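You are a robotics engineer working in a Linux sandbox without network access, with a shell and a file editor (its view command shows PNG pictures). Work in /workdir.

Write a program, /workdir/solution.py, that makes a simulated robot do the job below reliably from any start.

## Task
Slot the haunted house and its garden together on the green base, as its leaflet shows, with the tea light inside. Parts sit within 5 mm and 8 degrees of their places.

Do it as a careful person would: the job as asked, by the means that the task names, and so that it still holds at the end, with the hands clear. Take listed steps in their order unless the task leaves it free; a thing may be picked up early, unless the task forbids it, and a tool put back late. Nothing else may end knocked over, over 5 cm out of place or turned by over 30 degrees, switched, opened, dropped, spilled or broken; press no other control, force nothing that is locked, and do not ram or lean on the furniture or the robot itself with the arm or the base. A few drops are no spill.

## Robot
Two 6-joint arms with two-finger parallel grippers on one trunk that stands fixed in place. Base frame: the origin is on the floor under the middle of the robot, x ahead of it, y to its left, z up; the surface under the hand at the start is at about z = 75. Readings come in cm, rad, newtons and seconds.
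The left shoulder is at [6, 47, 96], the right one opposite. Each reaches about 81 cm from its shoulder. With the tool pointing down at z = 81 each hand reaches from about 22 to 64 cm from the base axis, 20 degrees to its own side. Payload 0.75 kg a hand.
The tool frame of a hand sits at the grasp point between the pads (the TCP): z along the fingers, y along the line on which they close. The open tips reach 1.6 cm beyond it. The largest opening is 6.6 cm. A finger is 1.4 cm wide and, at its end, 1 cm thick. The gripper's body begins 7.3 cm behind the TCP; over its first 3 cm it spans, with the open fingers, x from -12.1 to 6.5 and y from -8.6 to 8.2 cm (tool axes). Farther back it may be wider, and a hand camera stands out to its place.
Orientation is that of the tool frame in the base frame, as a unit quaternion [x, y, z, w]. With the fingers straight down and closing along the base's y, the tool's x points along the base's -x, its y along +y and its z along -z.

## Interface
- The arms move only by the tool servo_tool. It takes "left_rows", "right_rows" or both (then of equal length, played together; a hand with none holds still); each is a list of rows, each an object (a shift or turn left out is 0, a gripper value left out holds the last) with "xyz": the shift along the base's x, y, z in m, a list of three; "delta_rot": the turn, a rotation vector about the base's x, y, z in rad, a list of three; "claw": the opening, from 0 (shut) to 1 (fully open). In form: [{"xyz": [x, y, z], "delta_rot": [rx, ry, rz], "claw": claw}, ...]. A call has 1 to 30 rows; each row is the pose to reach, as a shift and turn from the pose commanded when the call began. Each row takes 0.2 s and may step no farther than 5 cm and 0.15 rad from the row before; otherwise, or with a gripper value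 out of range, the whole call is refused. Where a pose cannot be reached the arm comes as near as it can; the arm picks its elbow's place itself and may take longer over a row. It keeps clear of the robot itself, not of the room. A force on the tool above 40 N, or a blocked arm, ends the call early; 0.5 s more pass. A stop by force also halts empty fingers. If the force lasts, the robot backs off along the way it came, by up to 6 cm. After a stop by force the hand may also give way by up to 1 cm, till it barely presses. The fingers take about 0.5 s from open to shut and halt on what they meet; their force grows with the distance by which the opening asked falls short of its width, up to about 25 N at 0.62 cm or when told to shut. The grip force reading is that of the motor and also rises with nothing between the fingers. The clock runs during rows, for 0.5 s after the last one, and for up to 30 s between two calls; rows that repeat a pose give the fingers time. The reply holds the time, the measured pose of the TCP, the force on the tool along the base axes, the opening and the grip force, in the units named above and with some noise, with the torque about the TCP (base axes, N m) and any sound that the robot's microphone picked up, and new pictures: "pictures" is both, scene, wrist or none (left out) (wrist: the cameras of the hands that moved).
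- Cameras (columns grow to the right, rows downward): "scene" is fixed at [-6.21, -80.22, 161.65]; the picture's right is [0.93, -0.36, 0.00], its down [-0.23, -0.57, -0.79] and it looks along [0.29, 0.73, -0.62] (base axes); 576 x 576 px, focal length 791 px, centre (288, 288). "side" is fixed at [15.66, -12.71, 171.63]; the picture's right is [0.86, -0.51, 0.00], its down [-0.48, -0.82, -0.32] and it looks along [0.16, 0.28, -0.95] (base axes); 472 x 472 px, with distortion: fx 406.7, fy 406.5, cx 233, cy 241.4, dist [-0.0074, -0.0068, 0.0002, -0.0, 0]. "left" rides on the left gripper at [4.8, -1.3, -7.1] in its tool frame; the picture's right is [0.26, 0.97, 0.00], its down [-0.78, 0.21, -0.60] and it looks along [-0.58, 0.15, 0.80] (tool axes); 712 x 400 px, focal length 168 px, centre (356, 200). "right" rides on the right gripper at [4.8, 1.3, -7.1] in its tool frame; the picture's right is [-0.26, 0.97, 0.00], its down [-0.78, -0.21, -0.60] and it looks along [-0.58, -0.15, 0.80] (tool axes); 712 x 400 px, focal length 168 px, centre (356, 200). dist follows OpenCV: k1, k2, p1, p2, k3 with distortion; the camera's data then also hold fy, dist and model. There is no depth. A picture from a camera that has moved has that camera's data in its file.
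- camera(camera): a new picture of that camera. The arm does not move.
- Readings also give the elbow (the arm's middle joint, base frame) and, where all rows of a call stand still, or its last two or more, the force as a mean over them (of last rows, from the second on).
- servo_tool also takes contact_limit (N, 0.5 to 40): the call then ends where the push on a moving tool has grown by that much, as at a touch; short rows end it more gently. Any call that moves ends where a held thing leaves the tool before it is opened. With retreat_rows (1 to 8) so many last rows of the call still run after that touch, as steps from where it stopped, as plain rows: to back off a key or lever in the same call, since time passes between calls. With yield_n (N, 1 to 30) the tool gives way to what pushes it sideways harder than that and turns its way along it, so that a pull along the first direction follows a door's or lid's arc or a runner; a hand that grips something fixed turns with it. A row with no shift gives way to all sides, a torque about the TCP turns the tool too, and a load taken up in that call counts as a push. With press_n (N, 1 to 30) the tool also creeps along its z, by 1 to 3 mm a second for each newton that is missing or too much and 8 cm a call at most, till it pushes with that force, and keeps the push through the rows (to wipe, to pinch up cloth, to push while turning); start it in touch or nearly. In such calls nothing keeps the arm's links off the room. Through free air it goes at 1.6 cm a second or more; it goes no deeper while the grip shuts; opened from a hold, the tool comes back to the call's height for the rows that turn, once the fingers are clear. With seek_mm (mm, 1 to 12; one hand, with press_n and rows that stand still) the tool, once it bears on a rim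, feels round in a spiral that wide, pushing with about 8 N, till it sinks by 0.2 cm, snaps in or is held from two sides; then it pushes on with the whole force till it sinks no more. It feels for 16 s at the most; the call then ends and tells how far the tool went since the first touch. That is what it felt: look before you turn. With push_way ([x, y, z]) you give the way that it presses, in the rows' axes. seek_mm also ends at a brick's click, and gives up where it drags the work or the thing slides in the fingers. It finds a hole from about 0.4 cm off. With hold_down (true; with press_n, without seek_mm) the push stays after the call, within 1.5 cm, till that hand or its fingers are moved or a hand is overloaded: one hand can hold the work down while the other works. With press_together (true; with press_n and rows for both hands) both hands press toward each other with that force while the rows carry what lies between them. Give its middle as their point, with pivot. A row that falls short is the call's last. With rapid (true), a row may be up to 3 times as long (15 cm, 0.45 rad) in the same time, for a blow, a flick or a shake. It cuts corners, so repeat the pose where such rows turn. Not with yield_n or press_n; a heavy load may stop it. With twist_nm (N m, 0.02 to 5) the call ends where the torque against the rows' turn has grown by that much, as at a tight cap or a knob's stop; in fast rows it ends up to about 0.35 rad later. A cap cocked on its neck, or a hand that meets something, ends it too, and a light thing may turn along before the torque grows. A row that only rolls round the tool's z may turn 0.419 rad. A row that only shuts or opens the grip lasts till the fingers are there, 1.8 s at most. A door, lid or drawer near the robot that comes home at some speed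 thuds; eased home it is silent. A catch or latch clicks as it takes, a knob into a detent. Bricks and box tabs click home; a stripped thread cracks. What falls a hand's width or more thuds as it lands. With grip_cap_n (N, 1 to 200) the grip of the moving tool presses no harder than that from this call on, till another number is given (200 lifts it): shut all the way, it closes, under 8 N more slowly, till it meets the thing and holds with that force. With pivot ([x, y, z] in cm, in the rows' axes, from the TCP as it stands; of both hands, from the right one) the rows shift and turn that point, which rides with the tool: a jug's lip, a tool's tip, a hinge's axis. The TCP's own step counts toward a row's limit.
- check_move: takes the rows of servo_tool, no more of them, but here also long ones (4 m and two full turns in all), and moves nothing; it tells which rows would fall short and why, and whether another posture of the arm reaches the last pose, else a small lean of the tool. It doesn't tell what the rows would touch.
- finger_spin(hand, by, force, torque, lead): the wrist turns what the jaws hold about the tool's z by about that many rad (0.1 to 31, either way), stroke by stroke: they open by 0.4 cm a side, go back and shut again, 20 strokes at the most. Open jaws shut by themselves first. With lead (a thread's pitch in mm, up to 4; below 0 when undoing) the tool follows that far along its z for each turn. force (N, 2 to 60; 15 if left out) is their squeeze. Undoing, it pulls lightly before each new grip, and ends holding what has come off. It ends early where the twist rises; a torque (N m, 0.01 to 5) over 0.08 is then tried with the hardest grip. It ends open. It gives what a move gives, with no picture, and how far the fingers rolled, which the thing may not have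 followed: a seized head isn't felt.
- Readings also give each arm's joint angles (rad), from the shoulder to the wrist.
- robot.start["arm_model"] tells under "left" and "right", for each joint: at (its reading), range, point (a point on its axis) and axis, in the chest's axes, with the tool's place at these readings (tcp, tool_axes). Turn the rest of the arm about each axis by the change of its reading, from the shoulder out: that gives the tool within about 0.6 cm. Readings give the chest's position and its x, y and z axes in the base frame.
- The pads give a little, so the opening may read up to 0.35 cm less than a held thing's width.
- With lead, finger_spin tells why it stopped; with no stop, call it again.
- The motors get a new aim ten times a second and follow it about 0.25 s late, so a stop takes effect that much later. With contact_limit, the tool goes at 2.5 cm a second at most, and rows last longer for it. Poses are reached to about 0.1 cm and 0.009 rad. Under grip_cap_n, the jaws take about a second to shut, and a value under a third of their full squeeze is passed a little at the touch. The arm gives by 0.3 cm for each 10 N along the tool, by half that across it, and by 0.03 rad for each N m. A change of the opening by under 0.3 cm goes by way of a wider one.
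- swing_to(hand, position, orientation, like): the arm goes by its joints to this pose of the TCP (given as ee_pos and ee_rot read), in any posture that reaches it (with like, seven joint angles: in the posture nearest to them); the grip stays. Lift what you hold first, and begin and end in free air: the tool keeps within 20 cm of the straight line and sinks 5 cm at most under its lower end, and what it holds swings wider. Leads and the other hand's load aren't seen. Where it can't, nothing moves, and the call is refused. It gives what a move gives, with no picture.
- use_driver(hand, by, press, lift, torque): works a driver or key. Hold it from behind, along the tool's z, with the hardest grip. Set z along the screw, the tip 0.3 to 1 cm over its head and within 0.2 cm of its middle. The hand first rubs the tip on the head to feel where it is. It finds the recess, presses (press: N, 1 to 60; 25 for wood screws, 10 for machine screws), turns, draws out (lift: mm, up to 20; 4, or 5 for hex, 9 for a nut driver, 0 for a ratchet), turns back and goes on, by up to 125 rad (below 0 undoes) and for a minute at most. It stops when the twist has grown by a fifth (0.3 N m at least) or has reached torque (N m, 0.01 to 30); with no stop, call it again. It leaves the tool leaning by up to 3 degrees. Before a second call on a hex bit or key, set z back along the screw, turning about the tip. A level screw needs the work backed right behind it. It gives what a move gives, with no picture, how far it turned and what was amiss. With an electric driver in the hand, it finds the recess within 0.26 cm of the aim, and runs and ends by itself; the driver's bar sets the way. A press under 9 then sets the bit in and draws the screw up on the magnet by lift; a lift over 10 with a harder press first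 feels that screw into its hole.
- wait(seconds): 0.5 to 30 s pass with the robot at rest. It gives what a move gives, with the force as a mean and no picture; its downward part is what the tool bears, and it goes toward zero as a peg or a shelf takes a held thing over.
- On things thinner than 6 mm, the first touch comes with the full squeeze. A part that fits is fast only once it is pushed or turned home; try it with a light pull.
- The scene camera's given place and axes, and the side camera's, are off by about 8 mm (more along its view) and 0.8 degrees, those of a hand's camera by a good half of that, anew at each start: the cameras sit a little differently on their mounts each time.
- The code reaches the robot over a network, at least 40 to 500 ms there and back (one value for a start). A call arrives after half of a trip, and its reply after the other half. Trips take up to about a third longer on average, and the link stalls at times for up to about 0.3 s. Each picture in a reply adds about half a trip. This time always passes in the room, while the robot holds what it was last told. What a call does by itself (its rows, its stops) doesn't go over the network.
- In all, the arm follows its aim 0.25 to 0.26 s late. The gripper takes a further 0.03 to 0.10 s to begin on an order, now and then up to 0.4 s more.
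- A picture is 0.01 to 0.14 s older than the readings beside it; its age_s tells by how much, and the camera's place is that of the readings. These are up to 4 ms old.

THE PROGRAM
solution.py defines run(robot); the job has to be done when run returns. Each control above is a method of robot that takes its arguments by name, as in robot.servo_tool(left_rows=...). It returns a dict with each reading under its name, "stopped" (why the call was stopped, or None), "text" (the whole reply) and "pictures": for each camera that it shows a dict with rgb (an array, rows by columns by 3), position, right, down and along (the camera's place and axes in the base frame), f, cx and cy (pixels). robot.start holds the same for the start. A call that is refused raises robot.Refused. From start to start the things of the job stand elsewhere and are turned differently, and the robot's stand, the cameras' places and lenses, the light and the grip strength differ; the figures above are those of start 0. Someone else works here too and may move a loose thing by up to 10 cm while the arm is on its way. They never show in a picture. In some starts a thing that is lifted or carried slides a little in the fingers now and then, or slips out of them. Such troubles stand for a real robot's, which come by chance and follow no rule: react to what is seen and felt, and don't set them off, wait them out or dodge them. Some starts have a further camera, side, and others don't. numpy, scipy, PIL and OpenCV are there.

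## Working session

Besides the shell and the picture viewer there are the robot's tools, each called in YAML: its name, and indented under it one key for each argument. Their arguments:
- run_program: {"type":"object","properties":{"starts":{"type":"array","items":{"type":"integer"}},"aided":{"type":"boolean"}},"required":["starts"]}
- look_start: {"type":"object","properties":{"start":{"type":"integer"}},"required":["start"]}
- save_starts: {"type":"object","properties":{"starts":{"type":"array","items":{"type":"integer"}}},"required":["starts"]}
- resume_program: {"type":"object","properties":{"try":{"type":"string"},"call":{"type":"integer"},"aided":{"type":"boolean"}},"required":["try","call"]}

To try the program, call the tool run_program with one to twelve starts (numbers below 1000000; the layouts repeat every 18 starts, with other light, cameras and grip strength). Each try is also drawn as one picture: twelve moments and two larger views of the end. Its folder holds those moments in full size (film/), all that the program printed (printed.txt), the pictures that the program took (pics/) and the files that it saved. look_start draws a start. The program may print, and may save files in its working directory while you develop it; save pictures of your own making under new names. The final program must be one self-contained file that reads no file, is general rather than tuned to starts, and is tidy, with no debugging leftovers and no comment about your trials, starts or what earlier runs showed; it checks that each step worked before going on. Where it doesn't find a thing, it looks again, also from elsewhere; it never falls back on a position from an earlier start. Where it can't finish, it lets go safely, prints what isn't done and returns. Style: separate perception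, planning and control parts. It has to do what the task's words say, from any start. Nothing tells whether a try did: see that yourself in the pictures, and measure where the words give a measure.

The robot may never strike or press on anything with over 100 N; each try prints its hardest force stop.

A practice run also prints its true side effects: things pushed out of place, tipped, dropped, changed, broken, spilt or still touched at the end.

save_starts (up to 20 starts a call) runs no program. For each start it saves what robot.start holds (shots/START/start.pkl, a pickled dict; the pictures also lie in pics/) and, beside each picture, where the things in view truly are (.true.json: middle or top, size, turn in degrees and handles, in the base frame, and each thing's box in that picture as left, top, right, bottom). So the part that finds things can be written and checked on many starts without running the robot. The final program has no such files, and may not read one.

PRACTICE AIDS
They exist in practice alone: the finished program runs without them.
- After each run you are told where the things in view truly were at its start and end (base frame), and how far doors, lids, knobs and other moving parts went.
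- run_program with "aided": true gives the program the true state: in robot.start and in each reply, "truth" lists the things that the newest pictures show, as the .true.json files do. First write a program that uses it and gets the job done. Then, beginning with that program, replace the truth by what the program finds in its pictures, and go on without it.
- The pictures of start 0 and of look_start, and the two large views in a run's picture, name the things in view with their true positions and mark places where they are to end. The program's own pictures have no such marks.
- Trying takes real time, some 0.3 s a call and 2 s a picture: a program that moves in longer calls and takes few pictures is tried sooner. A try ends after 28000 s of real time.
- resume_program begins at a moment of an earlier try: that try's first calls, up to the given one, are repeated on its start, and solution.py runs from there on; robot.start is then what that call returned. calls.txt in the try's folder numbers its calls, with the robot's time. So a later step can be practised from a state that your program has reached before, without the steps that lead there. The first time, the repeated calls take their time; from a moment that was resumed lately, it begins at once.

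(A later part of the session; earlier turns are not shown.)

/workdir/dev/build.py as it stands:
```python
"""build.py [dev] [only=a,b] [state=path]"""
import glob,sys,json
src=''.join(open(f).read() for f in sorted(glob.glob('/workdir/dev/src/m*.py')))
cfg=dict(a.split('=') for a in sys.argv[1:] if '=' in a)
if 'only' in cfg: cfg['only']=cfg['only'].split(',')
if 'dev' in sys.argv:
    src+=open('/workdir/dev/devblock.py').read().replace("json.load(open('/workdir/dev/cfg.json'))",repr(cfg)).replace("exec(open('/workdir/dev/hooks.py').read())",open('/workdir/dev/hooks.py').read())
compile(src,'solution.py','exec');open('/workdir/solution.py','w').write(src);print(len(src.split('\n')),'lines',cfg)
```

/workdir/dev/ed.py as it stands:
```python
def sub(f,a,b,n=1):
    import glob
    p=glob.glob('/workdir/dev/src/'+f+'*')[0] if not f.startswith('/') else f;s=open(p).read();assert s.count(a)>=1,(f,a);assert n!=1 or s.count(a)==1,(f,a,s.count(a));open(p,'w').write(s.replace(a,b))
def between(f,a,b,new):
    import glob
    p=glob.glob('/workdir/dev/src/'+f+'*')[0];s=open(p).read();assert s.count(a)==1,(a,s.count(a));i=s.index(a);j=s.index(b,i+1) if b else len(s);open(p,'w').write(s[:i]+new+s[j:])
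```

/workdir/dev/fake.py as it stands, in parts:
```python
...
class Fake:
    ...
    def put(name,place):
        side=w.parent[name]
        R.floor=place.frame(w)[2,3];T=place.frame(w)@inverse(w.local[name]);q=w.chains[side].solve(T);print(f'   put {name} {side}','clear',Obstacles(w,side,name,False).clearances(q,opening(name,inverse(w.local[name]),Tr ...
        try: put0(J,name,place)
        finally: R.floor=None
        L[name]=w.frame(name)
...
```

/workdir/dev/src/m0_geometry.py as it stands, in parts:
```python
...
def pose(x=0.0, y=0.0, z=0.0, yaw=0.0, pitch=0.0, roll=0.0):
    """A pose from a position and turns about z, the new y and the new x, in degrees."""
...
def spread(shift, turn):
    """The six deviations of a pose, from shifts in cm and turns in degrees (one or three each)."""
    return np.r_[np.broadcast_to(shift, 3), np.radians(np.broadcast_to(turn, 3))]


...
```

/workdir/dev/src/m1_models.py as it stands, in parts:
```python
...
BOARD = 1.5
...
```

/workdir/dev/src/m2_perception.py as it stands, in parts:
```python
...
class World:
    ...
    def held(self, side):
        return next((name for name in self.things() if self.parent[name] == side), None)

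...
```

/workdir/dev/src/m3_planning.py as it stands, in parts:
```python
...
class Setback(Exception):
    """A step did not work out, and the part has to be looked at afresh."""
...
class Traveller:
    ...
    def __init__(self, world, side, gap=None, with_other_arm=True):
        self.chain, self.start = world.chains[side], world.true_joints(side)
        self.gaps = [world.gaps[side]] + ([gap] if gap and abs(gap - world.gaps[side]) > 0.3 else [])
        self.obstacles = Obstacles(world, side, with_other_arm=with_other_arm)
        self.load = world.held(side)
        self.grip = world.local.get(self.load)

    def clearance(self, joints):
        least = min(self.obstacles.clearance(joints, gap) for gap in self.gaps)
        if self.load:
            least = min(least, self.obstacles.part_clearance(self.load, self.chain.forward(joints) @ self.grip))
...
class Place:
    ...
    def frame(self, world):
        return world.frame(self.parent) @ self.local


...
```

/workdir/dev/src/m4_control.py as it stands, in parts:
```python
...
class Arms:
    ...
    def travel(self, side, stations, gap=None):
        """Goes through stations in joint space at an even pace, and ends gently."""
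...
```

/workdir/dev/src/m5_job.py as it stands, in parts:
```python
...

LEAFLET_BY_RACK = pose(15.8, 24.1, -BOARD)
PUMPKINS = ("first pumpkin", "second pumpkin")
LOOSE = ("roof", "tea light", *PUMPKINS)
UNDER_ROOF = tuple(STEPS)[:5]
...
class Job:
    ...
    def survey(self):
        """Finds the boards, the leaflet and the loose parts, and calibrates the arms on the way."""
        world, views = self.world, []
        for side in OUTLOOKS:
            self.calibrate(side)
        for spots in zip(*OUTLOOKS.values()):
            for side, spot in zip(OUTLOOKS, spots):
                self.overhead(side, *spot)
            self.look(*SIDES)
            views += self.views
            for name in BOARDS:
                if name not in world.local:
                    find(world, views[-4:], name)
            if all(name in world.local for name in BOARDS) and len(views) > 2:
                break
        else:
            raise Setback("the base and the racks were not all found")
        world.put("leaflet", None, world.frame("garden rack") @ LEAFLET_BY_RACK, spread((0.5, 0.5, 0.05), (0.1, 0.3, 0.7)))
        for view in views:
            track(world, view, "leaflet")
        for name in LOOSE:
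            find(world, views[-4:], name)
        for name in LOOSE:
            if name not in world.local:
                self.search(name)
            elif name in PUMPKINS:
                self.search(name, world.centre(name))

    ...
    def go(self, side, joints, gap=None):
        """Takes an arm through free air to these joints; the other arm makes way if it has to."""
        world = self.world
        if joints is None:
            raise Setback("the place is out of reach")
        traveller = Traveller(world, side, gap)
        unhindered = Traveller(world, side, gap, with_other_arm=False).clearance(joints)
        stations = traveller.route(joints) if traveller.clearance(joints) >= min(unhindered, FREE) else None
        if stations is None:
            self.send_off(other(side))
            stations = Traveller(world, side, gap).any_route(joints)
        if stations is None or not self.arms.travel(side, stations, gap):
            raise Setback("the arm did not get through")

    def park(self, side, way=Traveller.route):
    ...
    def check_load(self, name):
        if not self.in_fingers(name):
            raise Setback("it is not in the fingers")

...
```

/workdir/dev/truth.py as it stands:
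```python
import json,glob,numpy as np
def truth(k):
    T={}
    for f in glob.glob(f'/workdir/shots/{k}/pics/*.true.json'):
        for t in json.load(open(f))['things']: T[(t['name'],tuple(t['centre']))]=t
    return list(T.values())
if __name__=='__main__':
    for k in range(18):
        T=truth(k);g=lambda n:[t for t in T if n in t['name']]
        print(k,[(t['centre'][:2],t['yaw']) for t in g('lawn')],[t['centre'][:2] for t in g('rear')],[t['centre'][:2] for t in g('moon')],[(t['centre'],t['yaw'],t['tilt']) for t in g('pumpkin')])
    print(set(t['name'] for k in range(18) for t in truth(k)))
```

```bash
cd /workdir; awk 'length>120{print FILENAME": "FNR": "length}' dev/src/m*.py; python3 - <<'EOF'
import sys; sys.path.insert(0,'dev')
from ed import *
sub('m5','''        world.put("leaflet", None, world.frame("garden rack") @ LEAFLET_BY_RACK, spread((0.5, 0.5, 0.05), (0.1, 0.3, 0.7)))
''','''        world.put("leaflet", None, world.frame("garden rack") @ LEAFLET_BY_RACK, LEAFLET_DOUBT)
''')
sub('m5','''LEAFLET_BY_RACK = pose(15.8, 24.1, -BOARD)
''','''LEAFLET_BY_RACK = pose(15.8, 24.1, -BOARD)
LEAFLET_DOUBT = spread((0.5, 0.5, 0.05), (0.1, 0.3, 0.7))
''')
sub('m5','''        if stations is None or not self.arms.travel(side, stations, gap):
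            raise Setback("the arm did not get through")
''','''        load = world.held(side)
        if stations is None or not self.arms.travel(side, stations, gap):
            if load:
                self.check_load(load)
            raise Setback("the arm did not get through")
''')
EOF
python3 dev/build.py dev; timeout 500 python3 dev/fake.py 3 2>&1 | tail -8
```

```text
dev/src/m5_job.py: 119: 123
2816 lines {}
   take first fence left lean 0 stretch 0.43 [ 0.31  0.14  2.45 -0.    0.55 -1.26] pinch [0.  0.  1.2]
   put first fence left clear [1.19 2.93 1.38] lean 0 [25.59  7.79 79.32] [-0.03  1.    0.  ] base True 
3 first fence True cpu 5.8 calls 30 rows 152 pics 9
   take second fence left lean 0 stretch 0.36 [ 0.27  0.02  2.61 -0.    0.52 -1.3 ] pinch [0.  2.2 1.7]
   put second fence left clear [1.69 3.43 1.64] lean 0 [24.97 25.59 79.82] [-0.04  1.    0.  ] base True 
3 second fence True cpu 4.2 calls 28 rows 125 pics 9
All parts are in their places.
TOTAL 3 214.8843698501587 613 2680 205
```

run_program:
  starts: [85,87,88,89,90,91,92,93,94,95,96,97]

```text
start 85: the program ran to its end; ended at 1887 s after 815 calls; force stops 0; side effects: none; picture: runs/039_start85/film.png
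truly, at the start (base frame, cm): slotted lawn base middle [31.8, 18.9, 75.7], turned -88.0 degrees; rear house wall middle [47.5, 39.5, 81.2], turned -90.0 degrees; door house wall middle [43.3, 39.5, 81.2], turned -90.0 degrees; short house wall middle [39.1, 39.5, 78.8], turned -90.0 degrees; short house wall middle [34.9, 39.5, 78.8], turned -90.0 degrees; plywood bat middle [35.8, -12.8, 77.2], turned -90.0 degrees; forked tree middle [44.2, -4.8, 80.9], turned -90.0 degrees; tall tree middle [44.2, -13.4, 80.9], turned -90.0 degrees; plywood moon middle [48.4, -9.0, 81.5], turned -90.0 degrees; plywood ghost middle [40.0, -13.0, 78.8], turned -90.0 degrees; plywood gravestone middle [35.8, -4.8, 77.9], turned -90.0 degrees; picket fence middle [30.7, 39.5, 77.4], turned -90.0 degrees; picket fence middle [26.5, 39.5, 77.4], turned -90.0 degrees; garden gate middle [40.0, -4.8, 78.3], turned -90.0 degrees; wooden pumpkin middle [27.1, -1.8, 76.8], turned 121.0 degrees; wooden pumpkin middle [26.5, -13.3, 76.8], turned -136.0 degrees
truly, at the end (base frame, cm): slotted lawn base middle [31.9, 19.1, 75.7], turned -88.0 degrees; rear house wall middle [38.1, 19.3, 81.2], turned -88.0 degrees; door house wall middle [31.7, 19.0, 81.2], turned -88.0 degrees; short house wall middle [35.1, 15.2, 79.8], turned 2.0 degrees; short house wall middle [34.7, 23.2, 79.8], turned -178.0 degrees; plywood bat middle [34.9, 19.2, 89.0], turned -90.0 degrees; forked tree middle [36.0, 29.3, 80.9], turned -88.0 degrees; tall tree middle [35.9, 29.2, 81.9], turned 2.0 degrees; plywood moon middle [39.0, 9.1, 81.5], turned -88.0 degrees; plywood ghost middle [33.3, 8.9, 78.8], turned -88.0 degrees; plywood gravestone middle [28.7, 29.0, 77.9], turned -88.0 degrees; picket fence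 middle [24.8, 11.1, 77.4], turned -88.0 degrees; picket fence middle [24.2, 26.6, 77.4], turned -88.0 degrees; garden gate middle [24.5, 18.9, 78.3], turned -88.0 degrees; wooden pumpkin middle [27.9, 23.2, 77.5], turned 23.0 degrees; wooden pumpkin middle [28.2, 13.8, 77.5], turned -17.0 degrees
All parts are in their places.

start 87: the program ran to its end; ended at 2077 s after 911 calls; force stops 0; side effects: none; picture: runs/039_start87/film.png
truly, at the start (base frame, cm): slotted lawn base middle [31.5, 13.3, 75.7], turned -90.0 degrees; rear house wall middle [47.5, 34.5, 81.2], turned -90.0 degrees; door house wall middle [43.3, 34.5, 81.2], turned -90.0 degrees; short house wall middle [39.1, 34.5, 78.8], turned -90.0 degrees; short house wall middle [34.9, 34.5, 78.8], turned -90.0 degrees; plywood bat middle [35.8, -17.8, 77.2], turned -90.0 degrees; forked tree middle [44.2, -9.8, 80.9], turned -90.0 degrees; tall tree middle [44.2, -18.4, 80.9], turned -90.0 degrees; plywood moon middle [48.4, -14.0, 81.5], turned -90.0 degrees; plywood ghost middle [40.0, -18.0, 78.8], turned -90.0 degrees; plywood gravestone middle [35.8, -9.8, 77.9], turned -90.0 degrees; picket fence middle [30.7, 34.5, 77.4], turned -90.0 degrees; picket fence middle [26.5, 34.5, 77.4], turned -90.0 degrees; garden gate middle [40.0, -9.8, 78.3], turned -90.0 degrees; wooden pumpkin middle [48.2, -26.0, 76.8], turned 152.0 degrees; wooden pumpkin middle [39.8, -25.9, 76.8], turned 125.0 degrees
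truly, at the end (base frame, cm): slotted lawn base middle [31.6, 13.2, 75.7], turned -90.0 degrees; rear house wall middle [37.8, 13.2, 81.2], turned -90.0 degrees; door house wall middle [31.4, 13.3, 81.2], turned -90.0 degrees; short house wall middle [34.6, 9.2, 79.8], turned 0.0 degrees; short house wall middle [34.6, 17.2, 79.8], turned 180.0 degrees; plywood bat middle [34.5, 13.3, 89.0], turned -90.0 degrees; forked tree middle [35.9, 23.1, 80.9], turned -90.0 degrees; tall tree middle [36.0, 23.1, 81.9], turned 0.0 degrees; plywood moon middle [37.9, 2.9, 81.5], turned -90.0 degrees; plywood ghost middle [32.5, 2.9, 78.8], turned -91.0 degrees; plywood gravestone middle [28.8, 23.2, 77.9], turned -90.0 degrees; picket fence middle [24.2, 5.5, 77.4], turned -90.0 degrees; picket fence middle [24.2, 21.0, 77.4], turned -90.0 degrees; garden gate middle [24.2, 13.3, 78.3], turned -90.0 degrees; wooden pumpkin middle [27.7, 8.0, 77.5], turned -54.0 degrees; wooden pumpkin middle [27.7, 17.5, 77.5], turned -82.0 degrees
All parts are in their places.

start 88: the program ran to its end; ended at 1703 s after 900 calls; force stops 0; side effects: none; picture: runs/039_start88/film.png
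truly, at the start (base frame, cm): slotted lawn base middle [43.7, 9.0, 75.7], turned -89.0 degrees; rear house wall middle [57.5, 34.5, 81.2], turned -90.0 degrees; door house wall middle [53.3, 34.5, 81.2], turned -90.0 degrees; short house wall middle [49.1, 34.5, 78.8], turned -90.0 degrees; short house wall middle [44.9, 34.5, 78.8], turned -90.0 degrees; plywood bat middle [45.8, -17.8, 77.2], turned -90.0 degrees; forked tree middle [54.2, -9.8, 80.9], turned -90.0 degrees; tall tree middle [54.2, -18.4, 80.9], turned -90.0 degrees; plywood moon middle [58.4, -14.0, 81.5], turned -90.0 degrees; plywood ghost middle [50.0, -18.0, 78.8], turned -90.0 degrees; plywood gravestone middle [45.8, -9.8, 77.9], turned -90.0 degrees; picket fence middle [40.7, 34.5, 77.4], turned -90.0 degrees; picket fence middle [36.5, 34.5, 77.4], turned -90.0 degrees; garden gate middle [50.0, -9.8, 78.3], turned -90.0 degrees; wooden pumpkin middle [34.3, -9.9, 76.8], turned -151.0 degrees; wooden pumpkin middle [32.4, -17.7, 76.8], turned -64.0 degrees
truly, at the end (base frame, cm): slotted lawn base middle [43.8, 8.9, 75.7], turned -89.0 degrees; rear house wall middle [50.0, 9.0, 81.2], turned -89.0 degrees; door house wall middle [43.7, 9.0, 81.2], turned -89.0 degrees; short house wall middle [46.9, 5.0, 79.8], turned 0.0 degrees; short house wall middle [46.7, 13.0, 79.8], turned 0.0 degrees; plywood bat middle [46.9, 9.0, 89.0], turned -90.0 degrees; forked tree middle [48.0, 18.9, 80.9], turned -89.0 degrees; tall tree middle [48.0, 19.0, 81.9], turned 0.0 degrees; plywood moon middle [50.4, -1.3, 81.5], turned -89.0 degrees; plywood ghost middle [45.0, -1.3, 78.8], turned -89.0 degrees; plywood gravestone middle [40.9, 18.9, 77.9], turned -90.0 degrees; picket fence middle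 [36.5, 1.0, 77.4], turned -89.0 degrees; picket fence middle [36.3, 16.6, 77.4], turned -89.0 degrees; garden gate middle [36.4, 8.9, 78.3], turned -90.0 degrees; wooden pumpkin middle [39.9, 13.1, 77.5], turned -70.0 degrees; wooden pumpkin middle [40.0, 3.7, 77.5], turned -175.0 degrees
All parts are in their places.

start 89: the program ran to its end; ended at 1471 s after 785 calls; force stops 0; side effects: none; picture: runs/039_start89/film.png
truly, at the start (base frame, cm): slotted lawn base middle [38.4, 11.5, 75.7], turned -90.0 degrees; rear house wall middle [52.5, 34.5, 81.2], turned -90.0 degrees; door house wall middle [48.3, 34.5, 81.2], turned -90.0 degrees; short house wall middle [44.1, 34.5, 78.8], turned -90.0 degrees; short house wall middle [39.9, 34.5, 78.8], turned -90.0 degrees; plywood bat middle [40.8, -17.8, 77.2], turned -90.0 degrees; forked tree middle [49.2, -9.8, 80.9], turned -90.0 degrees; tall tree middle [49.2, -18.4, 80.9], turned -90.0 degrees; plywood moon middle [53.4, -14.0, 81.5], turned -90.0 degrees; plywood ghost middle [45.0, -18.0, 78.8], turned -90.0 degrees; plywood gravestone middle [40.8, -9.8, 77.9], turned -90.0 degrees; picket fence middle [35.7, 34.5, 77.4], turned -90.0 degrees; picket fence middle [31.5, 34.5, 77.4], turned -90.0 degrees; garden gate middle [45.0, -9.8, 78.3], turned -90.0 degrees; wooden pumpkin middle [57.3, -20.6, 76.8], turned -59.0 degrees; wooden pumpkin middle [29.1, -12.5, 76.8], turned -85.0 degrees
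truly, at the end (base frame, cm): slotted lawn base middle [38.5, 11.5, 75.7], turned -90.0 degrees; rear house wall middle [44.7, 11.6, 81.2], turned -89.0 degrees; door house wall middle [38.3, 11.5, 81.2], turned -90.0 degrees; short house wall middle [41.6, 7.5, 79.8], turned 0.0 degrees; short house wall middle [41.5, 15.5, 79.8], turned -180.0 degrees; plywood bat middle [41.5, 11.6, 89.0], turned -90.0 degrees; forked tree middle [42.7, 21.6, 80.9], turned -90.0 degrees; tall tree middle [42.7, 21.6, 81.9], turned 0.0 degrees; plywood moon middle [45.0, 1.3, 81.5], turned -90.0 degrees; plywood ghost middle [39.6, 1.2, 78.8], turned -89.0 degrees; plywood gravestone middle [35.6, 21.4, 77.9], turned -90.0 degrees; picket fence middle [31.1, 3.7, 77.4], turned -90.0 degrees; picket fence middle [31.0, 19.2, 77.4], turned -89.0 degrees; garden gate middle [31.1, 11.5, 78.3], turned -90.0 degrees; wooden pumpkin middle [34.7, 6.3, 77.5], turned -44.0 degrees; wooden pumpkin middle [34.6, 15.7, 77.5], turned -5.0 degrees
All parts are in their places.

start 90: the program ran to its end; ended at 1452 s after 726 calls; force stops 0; side effects: none; picture: runs/039_start90/film.png
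truly, at the start (base frame, cm): slotted lawn base middle [32.9, 8.3, 75.7], turned -92.0 degrees; rear house wall middle [47.5, 34.5, 81.2], turned -90.0 degrees; door house wall middle [43.3, 34.5, 81.2], turned -90.0 degrees; short house wall middle [39.1, 34.5, 78.8], turned -90.0 degrees; short house wall middle [34.9, 34.5, 78.8], turned -90.0 degrees; plywood bat middle [35.8, -17.8, 77.2], turned -90.0 degrees; forked tree middle [44.2, -9.8, 80.9], turned -90.0 degrees; tall tree middle [44.2, -18.4, 80.9], turned -90.0 degrees; plywood moon middle [48.4, -14.0, 81.5], turned -90.0 degrees; plywood ghost middle [40.0, -18.0, 78.8], turned -90.0 degrees; plywood gravestone middle [35.8, -9.8, 77.9], turned -90.0 degrees; picket fence middle [30.7, 34.5, 77.4], turned -90.0 degrees; picket fence middle [26.5, 34.5, 77.4], turned -90.0 degrees; garden gate middle [40.0, -9.8, 78.3], turned -90.0 degrees; wooden pumpkin middle [51.8, 4.3, 76.8], turned -88.0 degrees; wooden pumpkin middle [26.4, -21.0, 76.8], turned 132.0 degrees
truly, at the end (base frame, cm): slotted lawn base middle [33.1, 8.2, 75.7], turned -92.0 degrees; rear house wall middle [39.3, 8.1, 81.2], turned -91.0 degrees; door house wall middle [32.9, 8.3, 81.2], turned -91.0 degrees; short house wall middle [36.0, 4.2, 79.8], turned -1.0 degrees; short house wall middle [36.2, 12.2, 79.8], turned 179.0 degrees; plywood bat middle [36.1, 8.2, 89.0], turned -92.0 degrees; forked tree middle [37.7, 18.1, 80.9], turned -92.0 degrees; tall tree middle [37.8, 18.1, 81.9], turned -2.0 degrees; plywood moon middle [39.3, -2.3, 81.5], turned -92.0 degrees; plywood ghost middle [33.9, -2.1, 78.8], turned -92.0 degrees; plywood gravestone middle [30.6, 18.3, 77.9], turned -91.0 degrees; picket fence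 middle [25.5, 0.7, 77.4], turned -91.0 degrees; picket fence middle [26.0, 16.2, 77.4], turned -91.0 degrees; garden gate middle [25.8, 8.5, 78.3], turned -92.0 degrees; wooden pumpkin middle [29.4, 12.5, 77.5], turned -6.0 degrees; wooden pumpkin middle [29.2, 3.2, 77.5], turned -45.0 degrees
All parts are in their places.

start 91: the program ran to its end; ended at 2365 s after 1027 calls; force stops 0; side effects: none; picture: runs/039_start91/film.png
truly, at the start (base frame, cm): slotted lawn base middle [42.5, 10.5, 75.7], turned -97.0 degrees; rear house wall middle [57.5, 34.5, 81.2], turned -90.0 degrees; door house wall middle [53.3, 34.5, 81.2], turned -90.0 degrees; short house wall middle [49.1, 34.5, 78.8], turned -90.0 degrees; short house wall middle [44.9, 34.5, 78.8], turned -90.0 degrees; plywood bat middle [45.8, -17.8, 77.2], turned -90.0 degrees; forked tree middle [54.2, -9.8, 80.9], turned -90.0 degrees; tall tree middle [54.2, -18.4, 80.9], turned -90.0 degrees; plywood moon middle [58.4, -14.0, 81.5], turned -90.0 degrees; plywood ghost middle [50.0, -18.0, 78.8], turned -90.0 degrees; plywood gravestone middle [45.8, -9.8, 77.9], turned -90.0 degrees; picket fence middle [40.7, 34.5, 77.4], turned -90.0 degrees; picket fence middle [36.5, 34.5, 77.4], turned -90.0 degrees; garden gate middle [50.0, -9.8, 78.3], turned -90.0 degrees; wooden pumpkin middle [31.2, -24.6, 76.3], turned 67.0 degrees; wooden pumpkin middle [54.1, -24.5, 76.8], turned -38.0 degrees
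truly, at the end (base frame, cm): slotted lawn base middle [43.0, 11.0, 75.7], turned -97.0 degrees; rear house wall middle [49.1, 10.1, 81.2], turned -98.0 degrees; door house wall middle [42.8, 11.0, 81.2], turned -97.0 degrees; short house wall middle [45.5, 6.6, 79.8], turned 172.0 degrees; short house wall middle [46.5, 14.5, 79.8], turned 172.0 degrees; plywood bat middle [45.9, 10.6, 89.0], turned -98.0 degrees; forked tree middle [48.5, 20.3, 80.9], turned 83.0 degrees; tall tree middle [48.6, 20.3, 81.9], turned -7.0 degrees; plywood moon middle [58.3, -14.2, 81.5], turned -93.0 degrees; plywood ghost middle [42.7, 0.6, 78.8], turned -97.0 degrees; plywood gravestone middle [41.5, 21.2, 77.9], turned 83.0 degrees; picket fence middle [34.6, 4.2, 77.4], turned -98.0 degrees; picket fence middle [36.7, 19.6, 77.4], turned 83.0 degrees; garden gate middle [35.6, 11.9, 78.3], turned -97.0 degrees; wooden pumpkin middle [39.7, 15.6, 77.5], turned 9.0 degrees; wooden pumpkin middle [38.4, 6.3, 77.5], turned -115.0 degrees
moon: it sticks
moon: it sticks
moon: it sticks
moon: it sticks
moon: it sticks
moon: it sticks
moon: it sticks
moon: it sticks
Not done: moon

start 92: the program ran to its end; ended at 1639 s after 782 calls; force stops 0; side effects: none; picture: runs/039_start92/film.png
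truly, at the start (base frame, cm): slotted lawn base middle [37.9, 10.9, 75.7], turned -84.0 degrees; rear house wall middle [52.5, 34.5, 81.2], turned -90.0 degrees; door house wall middle [48.3, 34.5, 81.2], turned -90.0 degrees; short house wall middle [44.1, 34.5, 78.8], turned -90.0 degrees; short house wall middle [39.9, 34.5, 78.8], turned -90.0 degrees; plywood bat middle [40.8, -17.8, 77.2], turned -90.0 degrees; forked tree middle [49.2, -9.8, 80.9], turned -90.0 degrees; tall tree middle [49.2, -18.4, 80.9], turned -90.0 degrees; plywood moon middle [53.4, -14.0, 81.5], turned -90.0 degrees; plywood ghost middle [45.0, -18.0, 78.8], turned -90.0 degrees; plywood gravestone middle [40.8, -9.8, 77.9], turned -90.0 degrees; picket fence middle [35.7, 34.5, 77.4], turned -90.0 degrees; picket fence middle [31.5, 34.5, 77.4], turned -90.0 degrees; garden gate middle [45.0, -9.8, 78.3], turned -90.0 degrees; wooden pumpkin middle [56.2, -25.8, 76.8], turned -94.0 degrees; wooden pumpkin middle [29.0, -15.8, 76.8], turned 98.0 degrees
truly, at the end (base frame, cm): slotted lawn base middle [38.0, 10.8, 75.7], turned -85.0 degrees; rear house wall middle [44.2, 11.4, 81.2], turned -85.0 degrees; door house wall middle [37.8, 10.8, 81.2], turned -85.0 degrees; short house wall middle [41.4, 7.1, 79.8], turned 5.0 degrees; short house wall middle [40.6, 15.1, 79.8], turned -174.0 degrees; plywood bat middle [41.0, 11.1, 89.0], turned -84.0 degrees; forked tree middle [41.3, 21.2, 80.9], turned 95.0 degrees; tall tree middle [41.3, 21.2, 81.9], turned 6.0 degrees; plywood moon middle [45.4, 1.1, 81.5], turned -85.0 degrees; plywood ghost middle [40.0, 0.7, 78.8], turned -85.0 degrees; plywood gravestone middle [34.3, 20.4, 77.9], turned -85.0 degrees; picket fence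 middle [31.4, 2.3, 77.4], turned -85.0 degrees; picket fence middle [29.9, 17.9, 77.4], turned -84.0 degrees; garden gate middle [30.7, 10.1, 78.3], turned -85.0 degrees; wooden pumpkin middle [34.7, 5.3, 77.5], turned -68.0 degrees; wooden pumpkin middle [33.8, 14.6, 77.5], turned -175.0 degrees
All parts are in their places.

start 93: the program ran to its end; ended at 2057 s after 831 calls; force stops 0; side effects: none; picture: runs/039_start93/film.png
truly, at the start (base frame, cm): slotted lawn base middle [32.7, 16.2, 75.7], turned -88.0 degrees; rear house wall middle [47.5, 39.5, 81.2], turned -90.0 degrees; door house wall middle [43.3, 39.5, 81.2], turned -90.0 degrees; short house wall middle [39.1, 39.5, 78.8], turned -90.0 degrees; short house wall middle [34.9, 39.5, 78.8], turned -90.0 degrees; plywood bat middle [35.8, -12.8, 77.2], turned -90.0 degrees; forked tree middle [44.2, -4.8, 80.9], turned -90.0 degrees; tall tree middle [44.2, -13.4, 80.9], turned -90.0 degrees; plywood moon middle [48.4, -9.0, 81.5], turned -90.0 degrees; plywood ghost middle [40.0, -13.0, 78.8], turned -90.0 degrees; plywood gravestone middle [35.8, -4.8, 77.9], turned -90.0 degrees; picket fence middle [30.7, 39.5, 77.4], turned -90.0 degrees; picket fence middle [26.5, 39.5, 77.4], turned -90.0 degrees; garden gate middle [40.0, -4.8, 78.3], turned -90.0 degrees; wooden pumpkin middle [24.1, -15.5, 76.8], turned -108.0 degrees; wooden pumpkin middle [47.6, -19.3, 76.3], turned 131.0 degrees
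truly, at the end (base frame, cm): slotted lawn base middle [32.9, 16.5, 75.7], turned -88.0 degrees; rear house wall middle [39.1, 16.7, 81.2], turned -88.0 degrees; door house wall middle [32.7, 16.5, 81.2], turned -88.0 degrees; short house wall middle [36.0, 12.6, 79.8], turned 2.0 degrees; short house wall middle [35.8, 20.6, 79.8], turned -178.0 degrees; plywood bat middle [35.9, 16.6, 89.0], turned -88.0 degrees; forked tree middle [36.9, 26.6, 80.9], turned -89.0 degrees; tall tree middle [36.9, 26.6, 81.9], turned 2.0 degrees; plywood moon middle [39.3, 6.3, 81.5], turned -88.0 degrees; plywood ghost middle [34.2, 6.3, 78.8], turned -89.0 degrees; plywood gravestone middle [29.8, 26.4, 77.9], turned -89.0 degrees; picket fence middle [25.7, 8.5, 77.4], turned -88.0 degrees; picket fence middle [25.3, 24.1, 77.4], turned -88.0 degrees; garden gate middle [25.5, 16.2, 78.3], turned -88.0 degrees; wooden pumpkin middle [28.8, 20.6, 77.5], turned 82.0 degrees; wooden pumpkin middle [29.2, 11.2, 77.5], turned -135.0 degrees
All parts are in their places.

start 94: the program ran to its end; ended at 1482 s after 736 calls; force stops 0; side effects: none; picture: runs/039_start94/film.png
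truly, at the start (base frame, cm): slotted lawn base middle [37.5, 13.9, 75.7], turned -86.0 degrees; rear house wall middle [52.5, 39.5, 81.2], turned -90.0 degrees; door house wall middle [48.3, 39.5, 81.2], turned -90.0 degrees; short house wall middle [44.1, 39.5, 78.8], turned -90.0 degrees; short house wall middle [39.9, 39.5, 78.8], turned -90.0 degrees; plywood bat middle [40.8, -12.8, 77.2], turned -90.0 degrees; forked tree middle [49.2, -4.8, 80.9], turned -90.0 degrees; tall tree middle [49.2, -13.4, 80.9], turned -90.0 degrees; plywood moon middle [53.4, -9.0, 81.5], turned -90.0 degrees; plywood ghost middle [45.0, -13.0, 78.8], turned -90.0 degrees; plywood gravestone middle [40.8, -4.8, 77.9], turned -90.0 degrees; picket fence middle [35.7, 39.5, 77.4], turned -90.0 degrees; picket fence middle [31.5, 39.5, 77.4], turned -90.0 degrees; garden gate middle [45.0, -4.8, 78.3], turned -90.0 degrees; wooden pumpkin middle [60.2, -10.7, 76.8], turned -122.0 degrees; wooden pumpkin middle [56.4, 0.5, 76.8], turned 57.0 degrees
truly, at the end (base frame, cm): slotted lawn base middle [37.6, 13.9, 75.7], turned -86.0 degrees; rear house wall middle [43.8, 14.3, 81.2], turned -86.0 degrees; door house wall middle [37.4, 13.9, 81.2], turned -86.0 degrees; short house wall middle [40.9, 10.1, 79.8], turned 4.0 degrees; short house wall middle [40.3, 18.1, 79.8], turned -176.0 degrees; plywood bat middle [40.6, 14.1, 89.0], turned -84.0 degrees; forked tree middle [41.2, 24.2, 80.9], turned -86.0 degrees; tall tree middle [41.2, 24.3, 81.9], turned 3.0 degrees; plywood moon middle [44.7, 4.1, 81.5], turned -87.0 degrees; plywood ghost middle [39.3, 3.7, 78.8], turned -86.0 degrees; plywood gravestone middle [34.1, 23.7, 77.9], turned -86.0 degrees; picket fence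 middle [30.7, 5.7, 77.4], turned -86.0 degrees; picket fence middle [29.6, 21.2, 77.4], turned -86.0 degrees; garden gate middle [30.2, 13.4, 78.3], turned -87.0 degrees; wooden pumpkin middle [34.1, 8.4, 77.5], turned -166.0 degrees; wooden pumpkin middle [33.4, 17.9, 77.5], turned 137.0 degrees
All parts are in their places.

start 95: the program ran to its end; ended at 1661 s after 750 calls; force stops 0; side effects: none; picture: runs/039_start95/film.png
truly, at the start (base frame, cm): slotted lawn base middle [42.6, 12.0, 75.7], turned -90.0 degrees; rear house wall middle [57.5, 34.5, 81.2], turned -90.0 degrees; door house wall middle [53.3, 34.5, 81.2], turned -90.0 degrees; short house wall middle [49.1, 34.5, 78.8], turned -90.0 degrees; short house wall middle [44.9, 34.5, 78.8], turned -90.0 degrees; plywood bat middle [45.8, -17.8, 77.2], turned -90.0 degrees; forked tree middle [54.2, -9.8, 80.9], turned -90.0 degrees; tall tree middle [54.2, -18.4, 80.9], turned -90.0 degrees; plywood moon middle [58.4, -14.0, 81.5], turned -90.0 degrees; plywood ghost middle [50.0, -18.0, 78.8], turned -90.0 degrees; plywood gravestone middle [45.8, -9.8, 77.9], turned -90.0 degrees; picket fence middle [40.7, 34.5, 77.4], turned -90.0 degrees; picket fence middle [36.5, 34.5, 77.4], turned -90.0 degrees; garden gate middle [50.0, -9.8, 78.3], turned -90.0 degrees; wooden pumpkin middle [65.3, -23.5, 76.4], turned -99.0 degrees; wooden pumpkin middle [63.6, -8.0, 76.3], turned -96.0 degrees
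truly, at the end (base frame, cm): slotted lawn base middle [43.1, 12.6, 75.7], turned -91.0 degrees; rear house wall middle [57.5, 34.5, 81.2], turned -90.0 degrees; door house wall middle [53.3, 34.5, 81.2], turned -90.0 degrees; short house wall middle [49.1, 34.5, 78.8], turned -90.0 degrees; short house wall middle [44.9, 34.5, 78.8], turned -90.0 degrees; plywood bat middle [45.8, -17.8, 77.2], turned -90.0 degrees; forked tree middle [47.5, 22.6, 80.9], turned -91.0 degrees; tall tree middle [47.6, 22.6, 81.9], turned 0.0 degrees; plywood moon middle [49.4, 2.2, 81.5], turned -91.0 degrees; plywood ghost middle [44.0, 2.4, 78.8], turned -91.0 degrees; plywood gravestone middle [40.4, 22.6, 77.9], turned 89.0 degrees; picket fence middle [35.6, 4.9, 77.4], turned -91.0 degrees; picket fence middle [35.8, 20.5, 77.4], turned -91.0 degrees; garden gate middle [35.7, 12.8, 78.3], turned -91.0 degrees; wooden pumpkin middle [39.1, 7.5, 77.5], turned -149.0 degrees; wooden pumpkin middle [39.2, 16.9, 77.5], turned -4.0 degrees
tea light: it lies otherwise than it did
tea light: no grip was found for it
tea light: no grip was found for it
tea light: no grip was found for it
tea light: no grip was found for it
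tea light: no grip was found for it
tea light: no grip was found for it
tea light: no grip was found for it
first pumpkin: the fingers did not get round it
first pumpkin: it does not go in
Not done: tea light, door wall, rear wall, first side wall, second side wall, roof, bat

start 96: the program ran to its end; ended at 1426 s after 684 calls; force stops 0; side effects: none; picture: runs/039_start96/film.png
truly, at the start (base frame, cm): slotted lawn base middle [28.4, 16.5, 75.7], turned -90.0 degrees; rear house wall middle [42.5, 39.5, 81.2], turned -90.0 degrees; door house wall middle [38.3, 39.5, 81.2], turned -90.0 degrees; short house wall middle [34.1, 39.5, 78.8], turned -90.0 degrees; short house wall middle [29.9, 39.5, 78.8], turned -90.0 degrees; plywood bat middle [30.8, -12.8, 77.2], turned -90.0 degrees; forked tree middle [39.2, -4.8, 80.9], turned -90.0 degrees; tall tree middle [39.2, -13.4, 80.9], turned -90.0 degrees; plywood moon middle [43.4, -9.0, 81.5], turned -90.0 degrees; plywood ghost middle [35.0, -13.0, 78.8], turned -90.0 degrees; plywood gravestone middle [30.8, -4.8, 77.9], turned -90.0 degrees; picket fence middle [25.7, 39.5, 77.4], turned -90.0 degrees; picket fence middle [21.5, 39.5, 77.4], turned -90.0 degrees; garden gate middle [35.0, -4.8, 78.3], turned -90.0 degrees; wooden pumpkin middle [19.9, -4.2, 76.3], turned 129.0 degrees; wooden pumpkin middle [34.2, -20.6, 76.8], turned 35.0 degrees
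truly, at the end (base frame, cm): slotted lawn base middle [28.5, 16.8, 75.7], turned -90.0 degrees; rear house wall middle [34.7, 16.7, 81.2], turned -91.0 degrees; door house wall middle [28.3, 16.7, 81.2], turned -91.0 degrees; short house wall middle [31.5, 12.7, 79.8], turned 179.0 degrees; short house wall middle [31.6, 20.7, 79.8], turned 179.0 degrees; plywood bat middle [31.5, 16.7, 89.0], turned -91.0 degrees; forked tree middle [32.8, 26.7, 80.9], turned -90.0 degrees; tall tree middle [32.8, 26.6, 81.9], turned 179.0 degrees; plywood moon middle [34.8, 6.3, 81.5], turned -90.0 degrees; plywood ghost middle [29.5, 6.5, 78.8], turned -91.0 degrees; plywood gravestone middle [25.8, 26.8, 77.9], turned -90.0 degrees; picket fence middle [21.1, 9.0, 77.4], turned 90.0 degrees; picket fence middle [21.2, 24.6, 77.4], turned 90.0 degrees; garden gate middle [21.1, 16.9, 78.3], turned -90.0 degrees; wooden pumpkin middle [24.6, 21.0, 77.5], turned 133.0 degrees; wooden pumpkin middle [24.6, 11.6, 77.5], turned -177.0 degrees
gate: no way was found to put it down
gate: no way was found to put it down
gate: no way was found to put it down
All parts are in their places.

start 97: the program ran to its end; ended at 1538 s after 778 calls; force stops 0; side effects: none; picture: runs/039_start97/film.png
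truly, at the start (base frame, cm): slotted lawn base middle [37.3, 11.3, 75.7], turned -84.0 degrees; rear house wall middle [52.5, 34.5, 81.2], turned -90.0 degrees; door house wall middle [48.3, 34.5, 81.2], turned -90.0 degrees; short house wall middle [44.1, 34.5, 78.8], turned -90.0 degrees; short house wall middle [39.9, 34.5, 78.8], turned -90.0 degrees; plywood bat middle [40.8, -17.8, 77.2], turned -90.0 degrees; forked tree middle [49.2, -9.8, 80.9], turned -90.0 degrees; tall tree middle [49.2, -18.4, 80.9], turned -90.0 degrees; plywood moon middle [53.4, -14.0, 81.5], turned -90.0 degrees; plywood ghost middle [45.0, -18.0, 78.8], turned -90.0 degrees; plywood gravestone middle [40.8, -9.8, 77.9], turned -90.0 degrees; picket fence middle [35.7, 34.5, 77.4], turned -90.0 degrees; picket fence middle [31.5, 34.5, 77.4], turned -90.0 degrees; garden gate middle [45.0, -9.8, 78.3], turned -90.0 degrees; wooden pumpkin middle [56.9, -24.1, 76.8], turned 4.0 degrees; wooden pumpkin middle [29.4, -14.9, 76.4], turned -94.0 degrees
truly, at the end (base frame, cm): slotted lawn base middle [37.6, 11.5, 75.7], turned -84.0 degrees; rear house wall middle [43.7, 12.1, 81.2], turned -83.0 degrees; door house wall middle [37.4, 11.5, 81.2], turned -83.0 degrees; short house wall middle [41.0, 7.8, 79.8], turned 6.0 degrees; short house wall middle [40.1, 15.7, 79.8], turned -174.0 degrees; plywood bat middle [40.6, 11.8, 89.0], turned -84.0 degrees; forked tree middle [40.9, 21.9, 80.9], turned -84.0 degrees; tall tree middle [40.8, 21.8, 81.9], turned 6.0 degrees; plywood moon middle [45.1, 2.0, 81.5], turned -83.0 degrees; plywood ghost middle [39.7, 1.3, 78.8], turned -84.0 degrees; plywood gravestone middle [33.7, 21.0, 77.9], turned -84.0 degrees; picket fence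 middle [31.1, 2.8, 77.4], turned -84.0 degrees; picket fence middle [29.4, 18.4, 77.4], turned -84.0 degrees; garden gate middle [30.2, 10.7, 78.3], turned -83.0 degrees; wooden pumpkin middle [34.3, 5.9, 77.5], turned 30.0 degrees; wooden pumpkin middle [33.3, 15.3, 77.5], turned 73.0 degrees
All parts are in their places.
```

```bash
cd /workdir && mkdir -p dev/bak/src13 && cp dev/src/*.py dev/bak/src13/ && ls runs | tail -15 && wc -l dev/src/*.py
```

```text
036_start75
037_start77
038_start77
039_start85
039_start87
039_start88
039_start89
039_start90
039_start91
039_start92
039_start93
039_start94
039_start95
039_start96
039_start97
   186 dev/src/m0_geometry.py
   437 dev/src/m1_models.py
   721 dev/src/m2_perception.py
   579 dev/src/m3_planning.py
   199 dev/src/m4_control.py
   558 dev/src/m5_job.py
  2680 total
```

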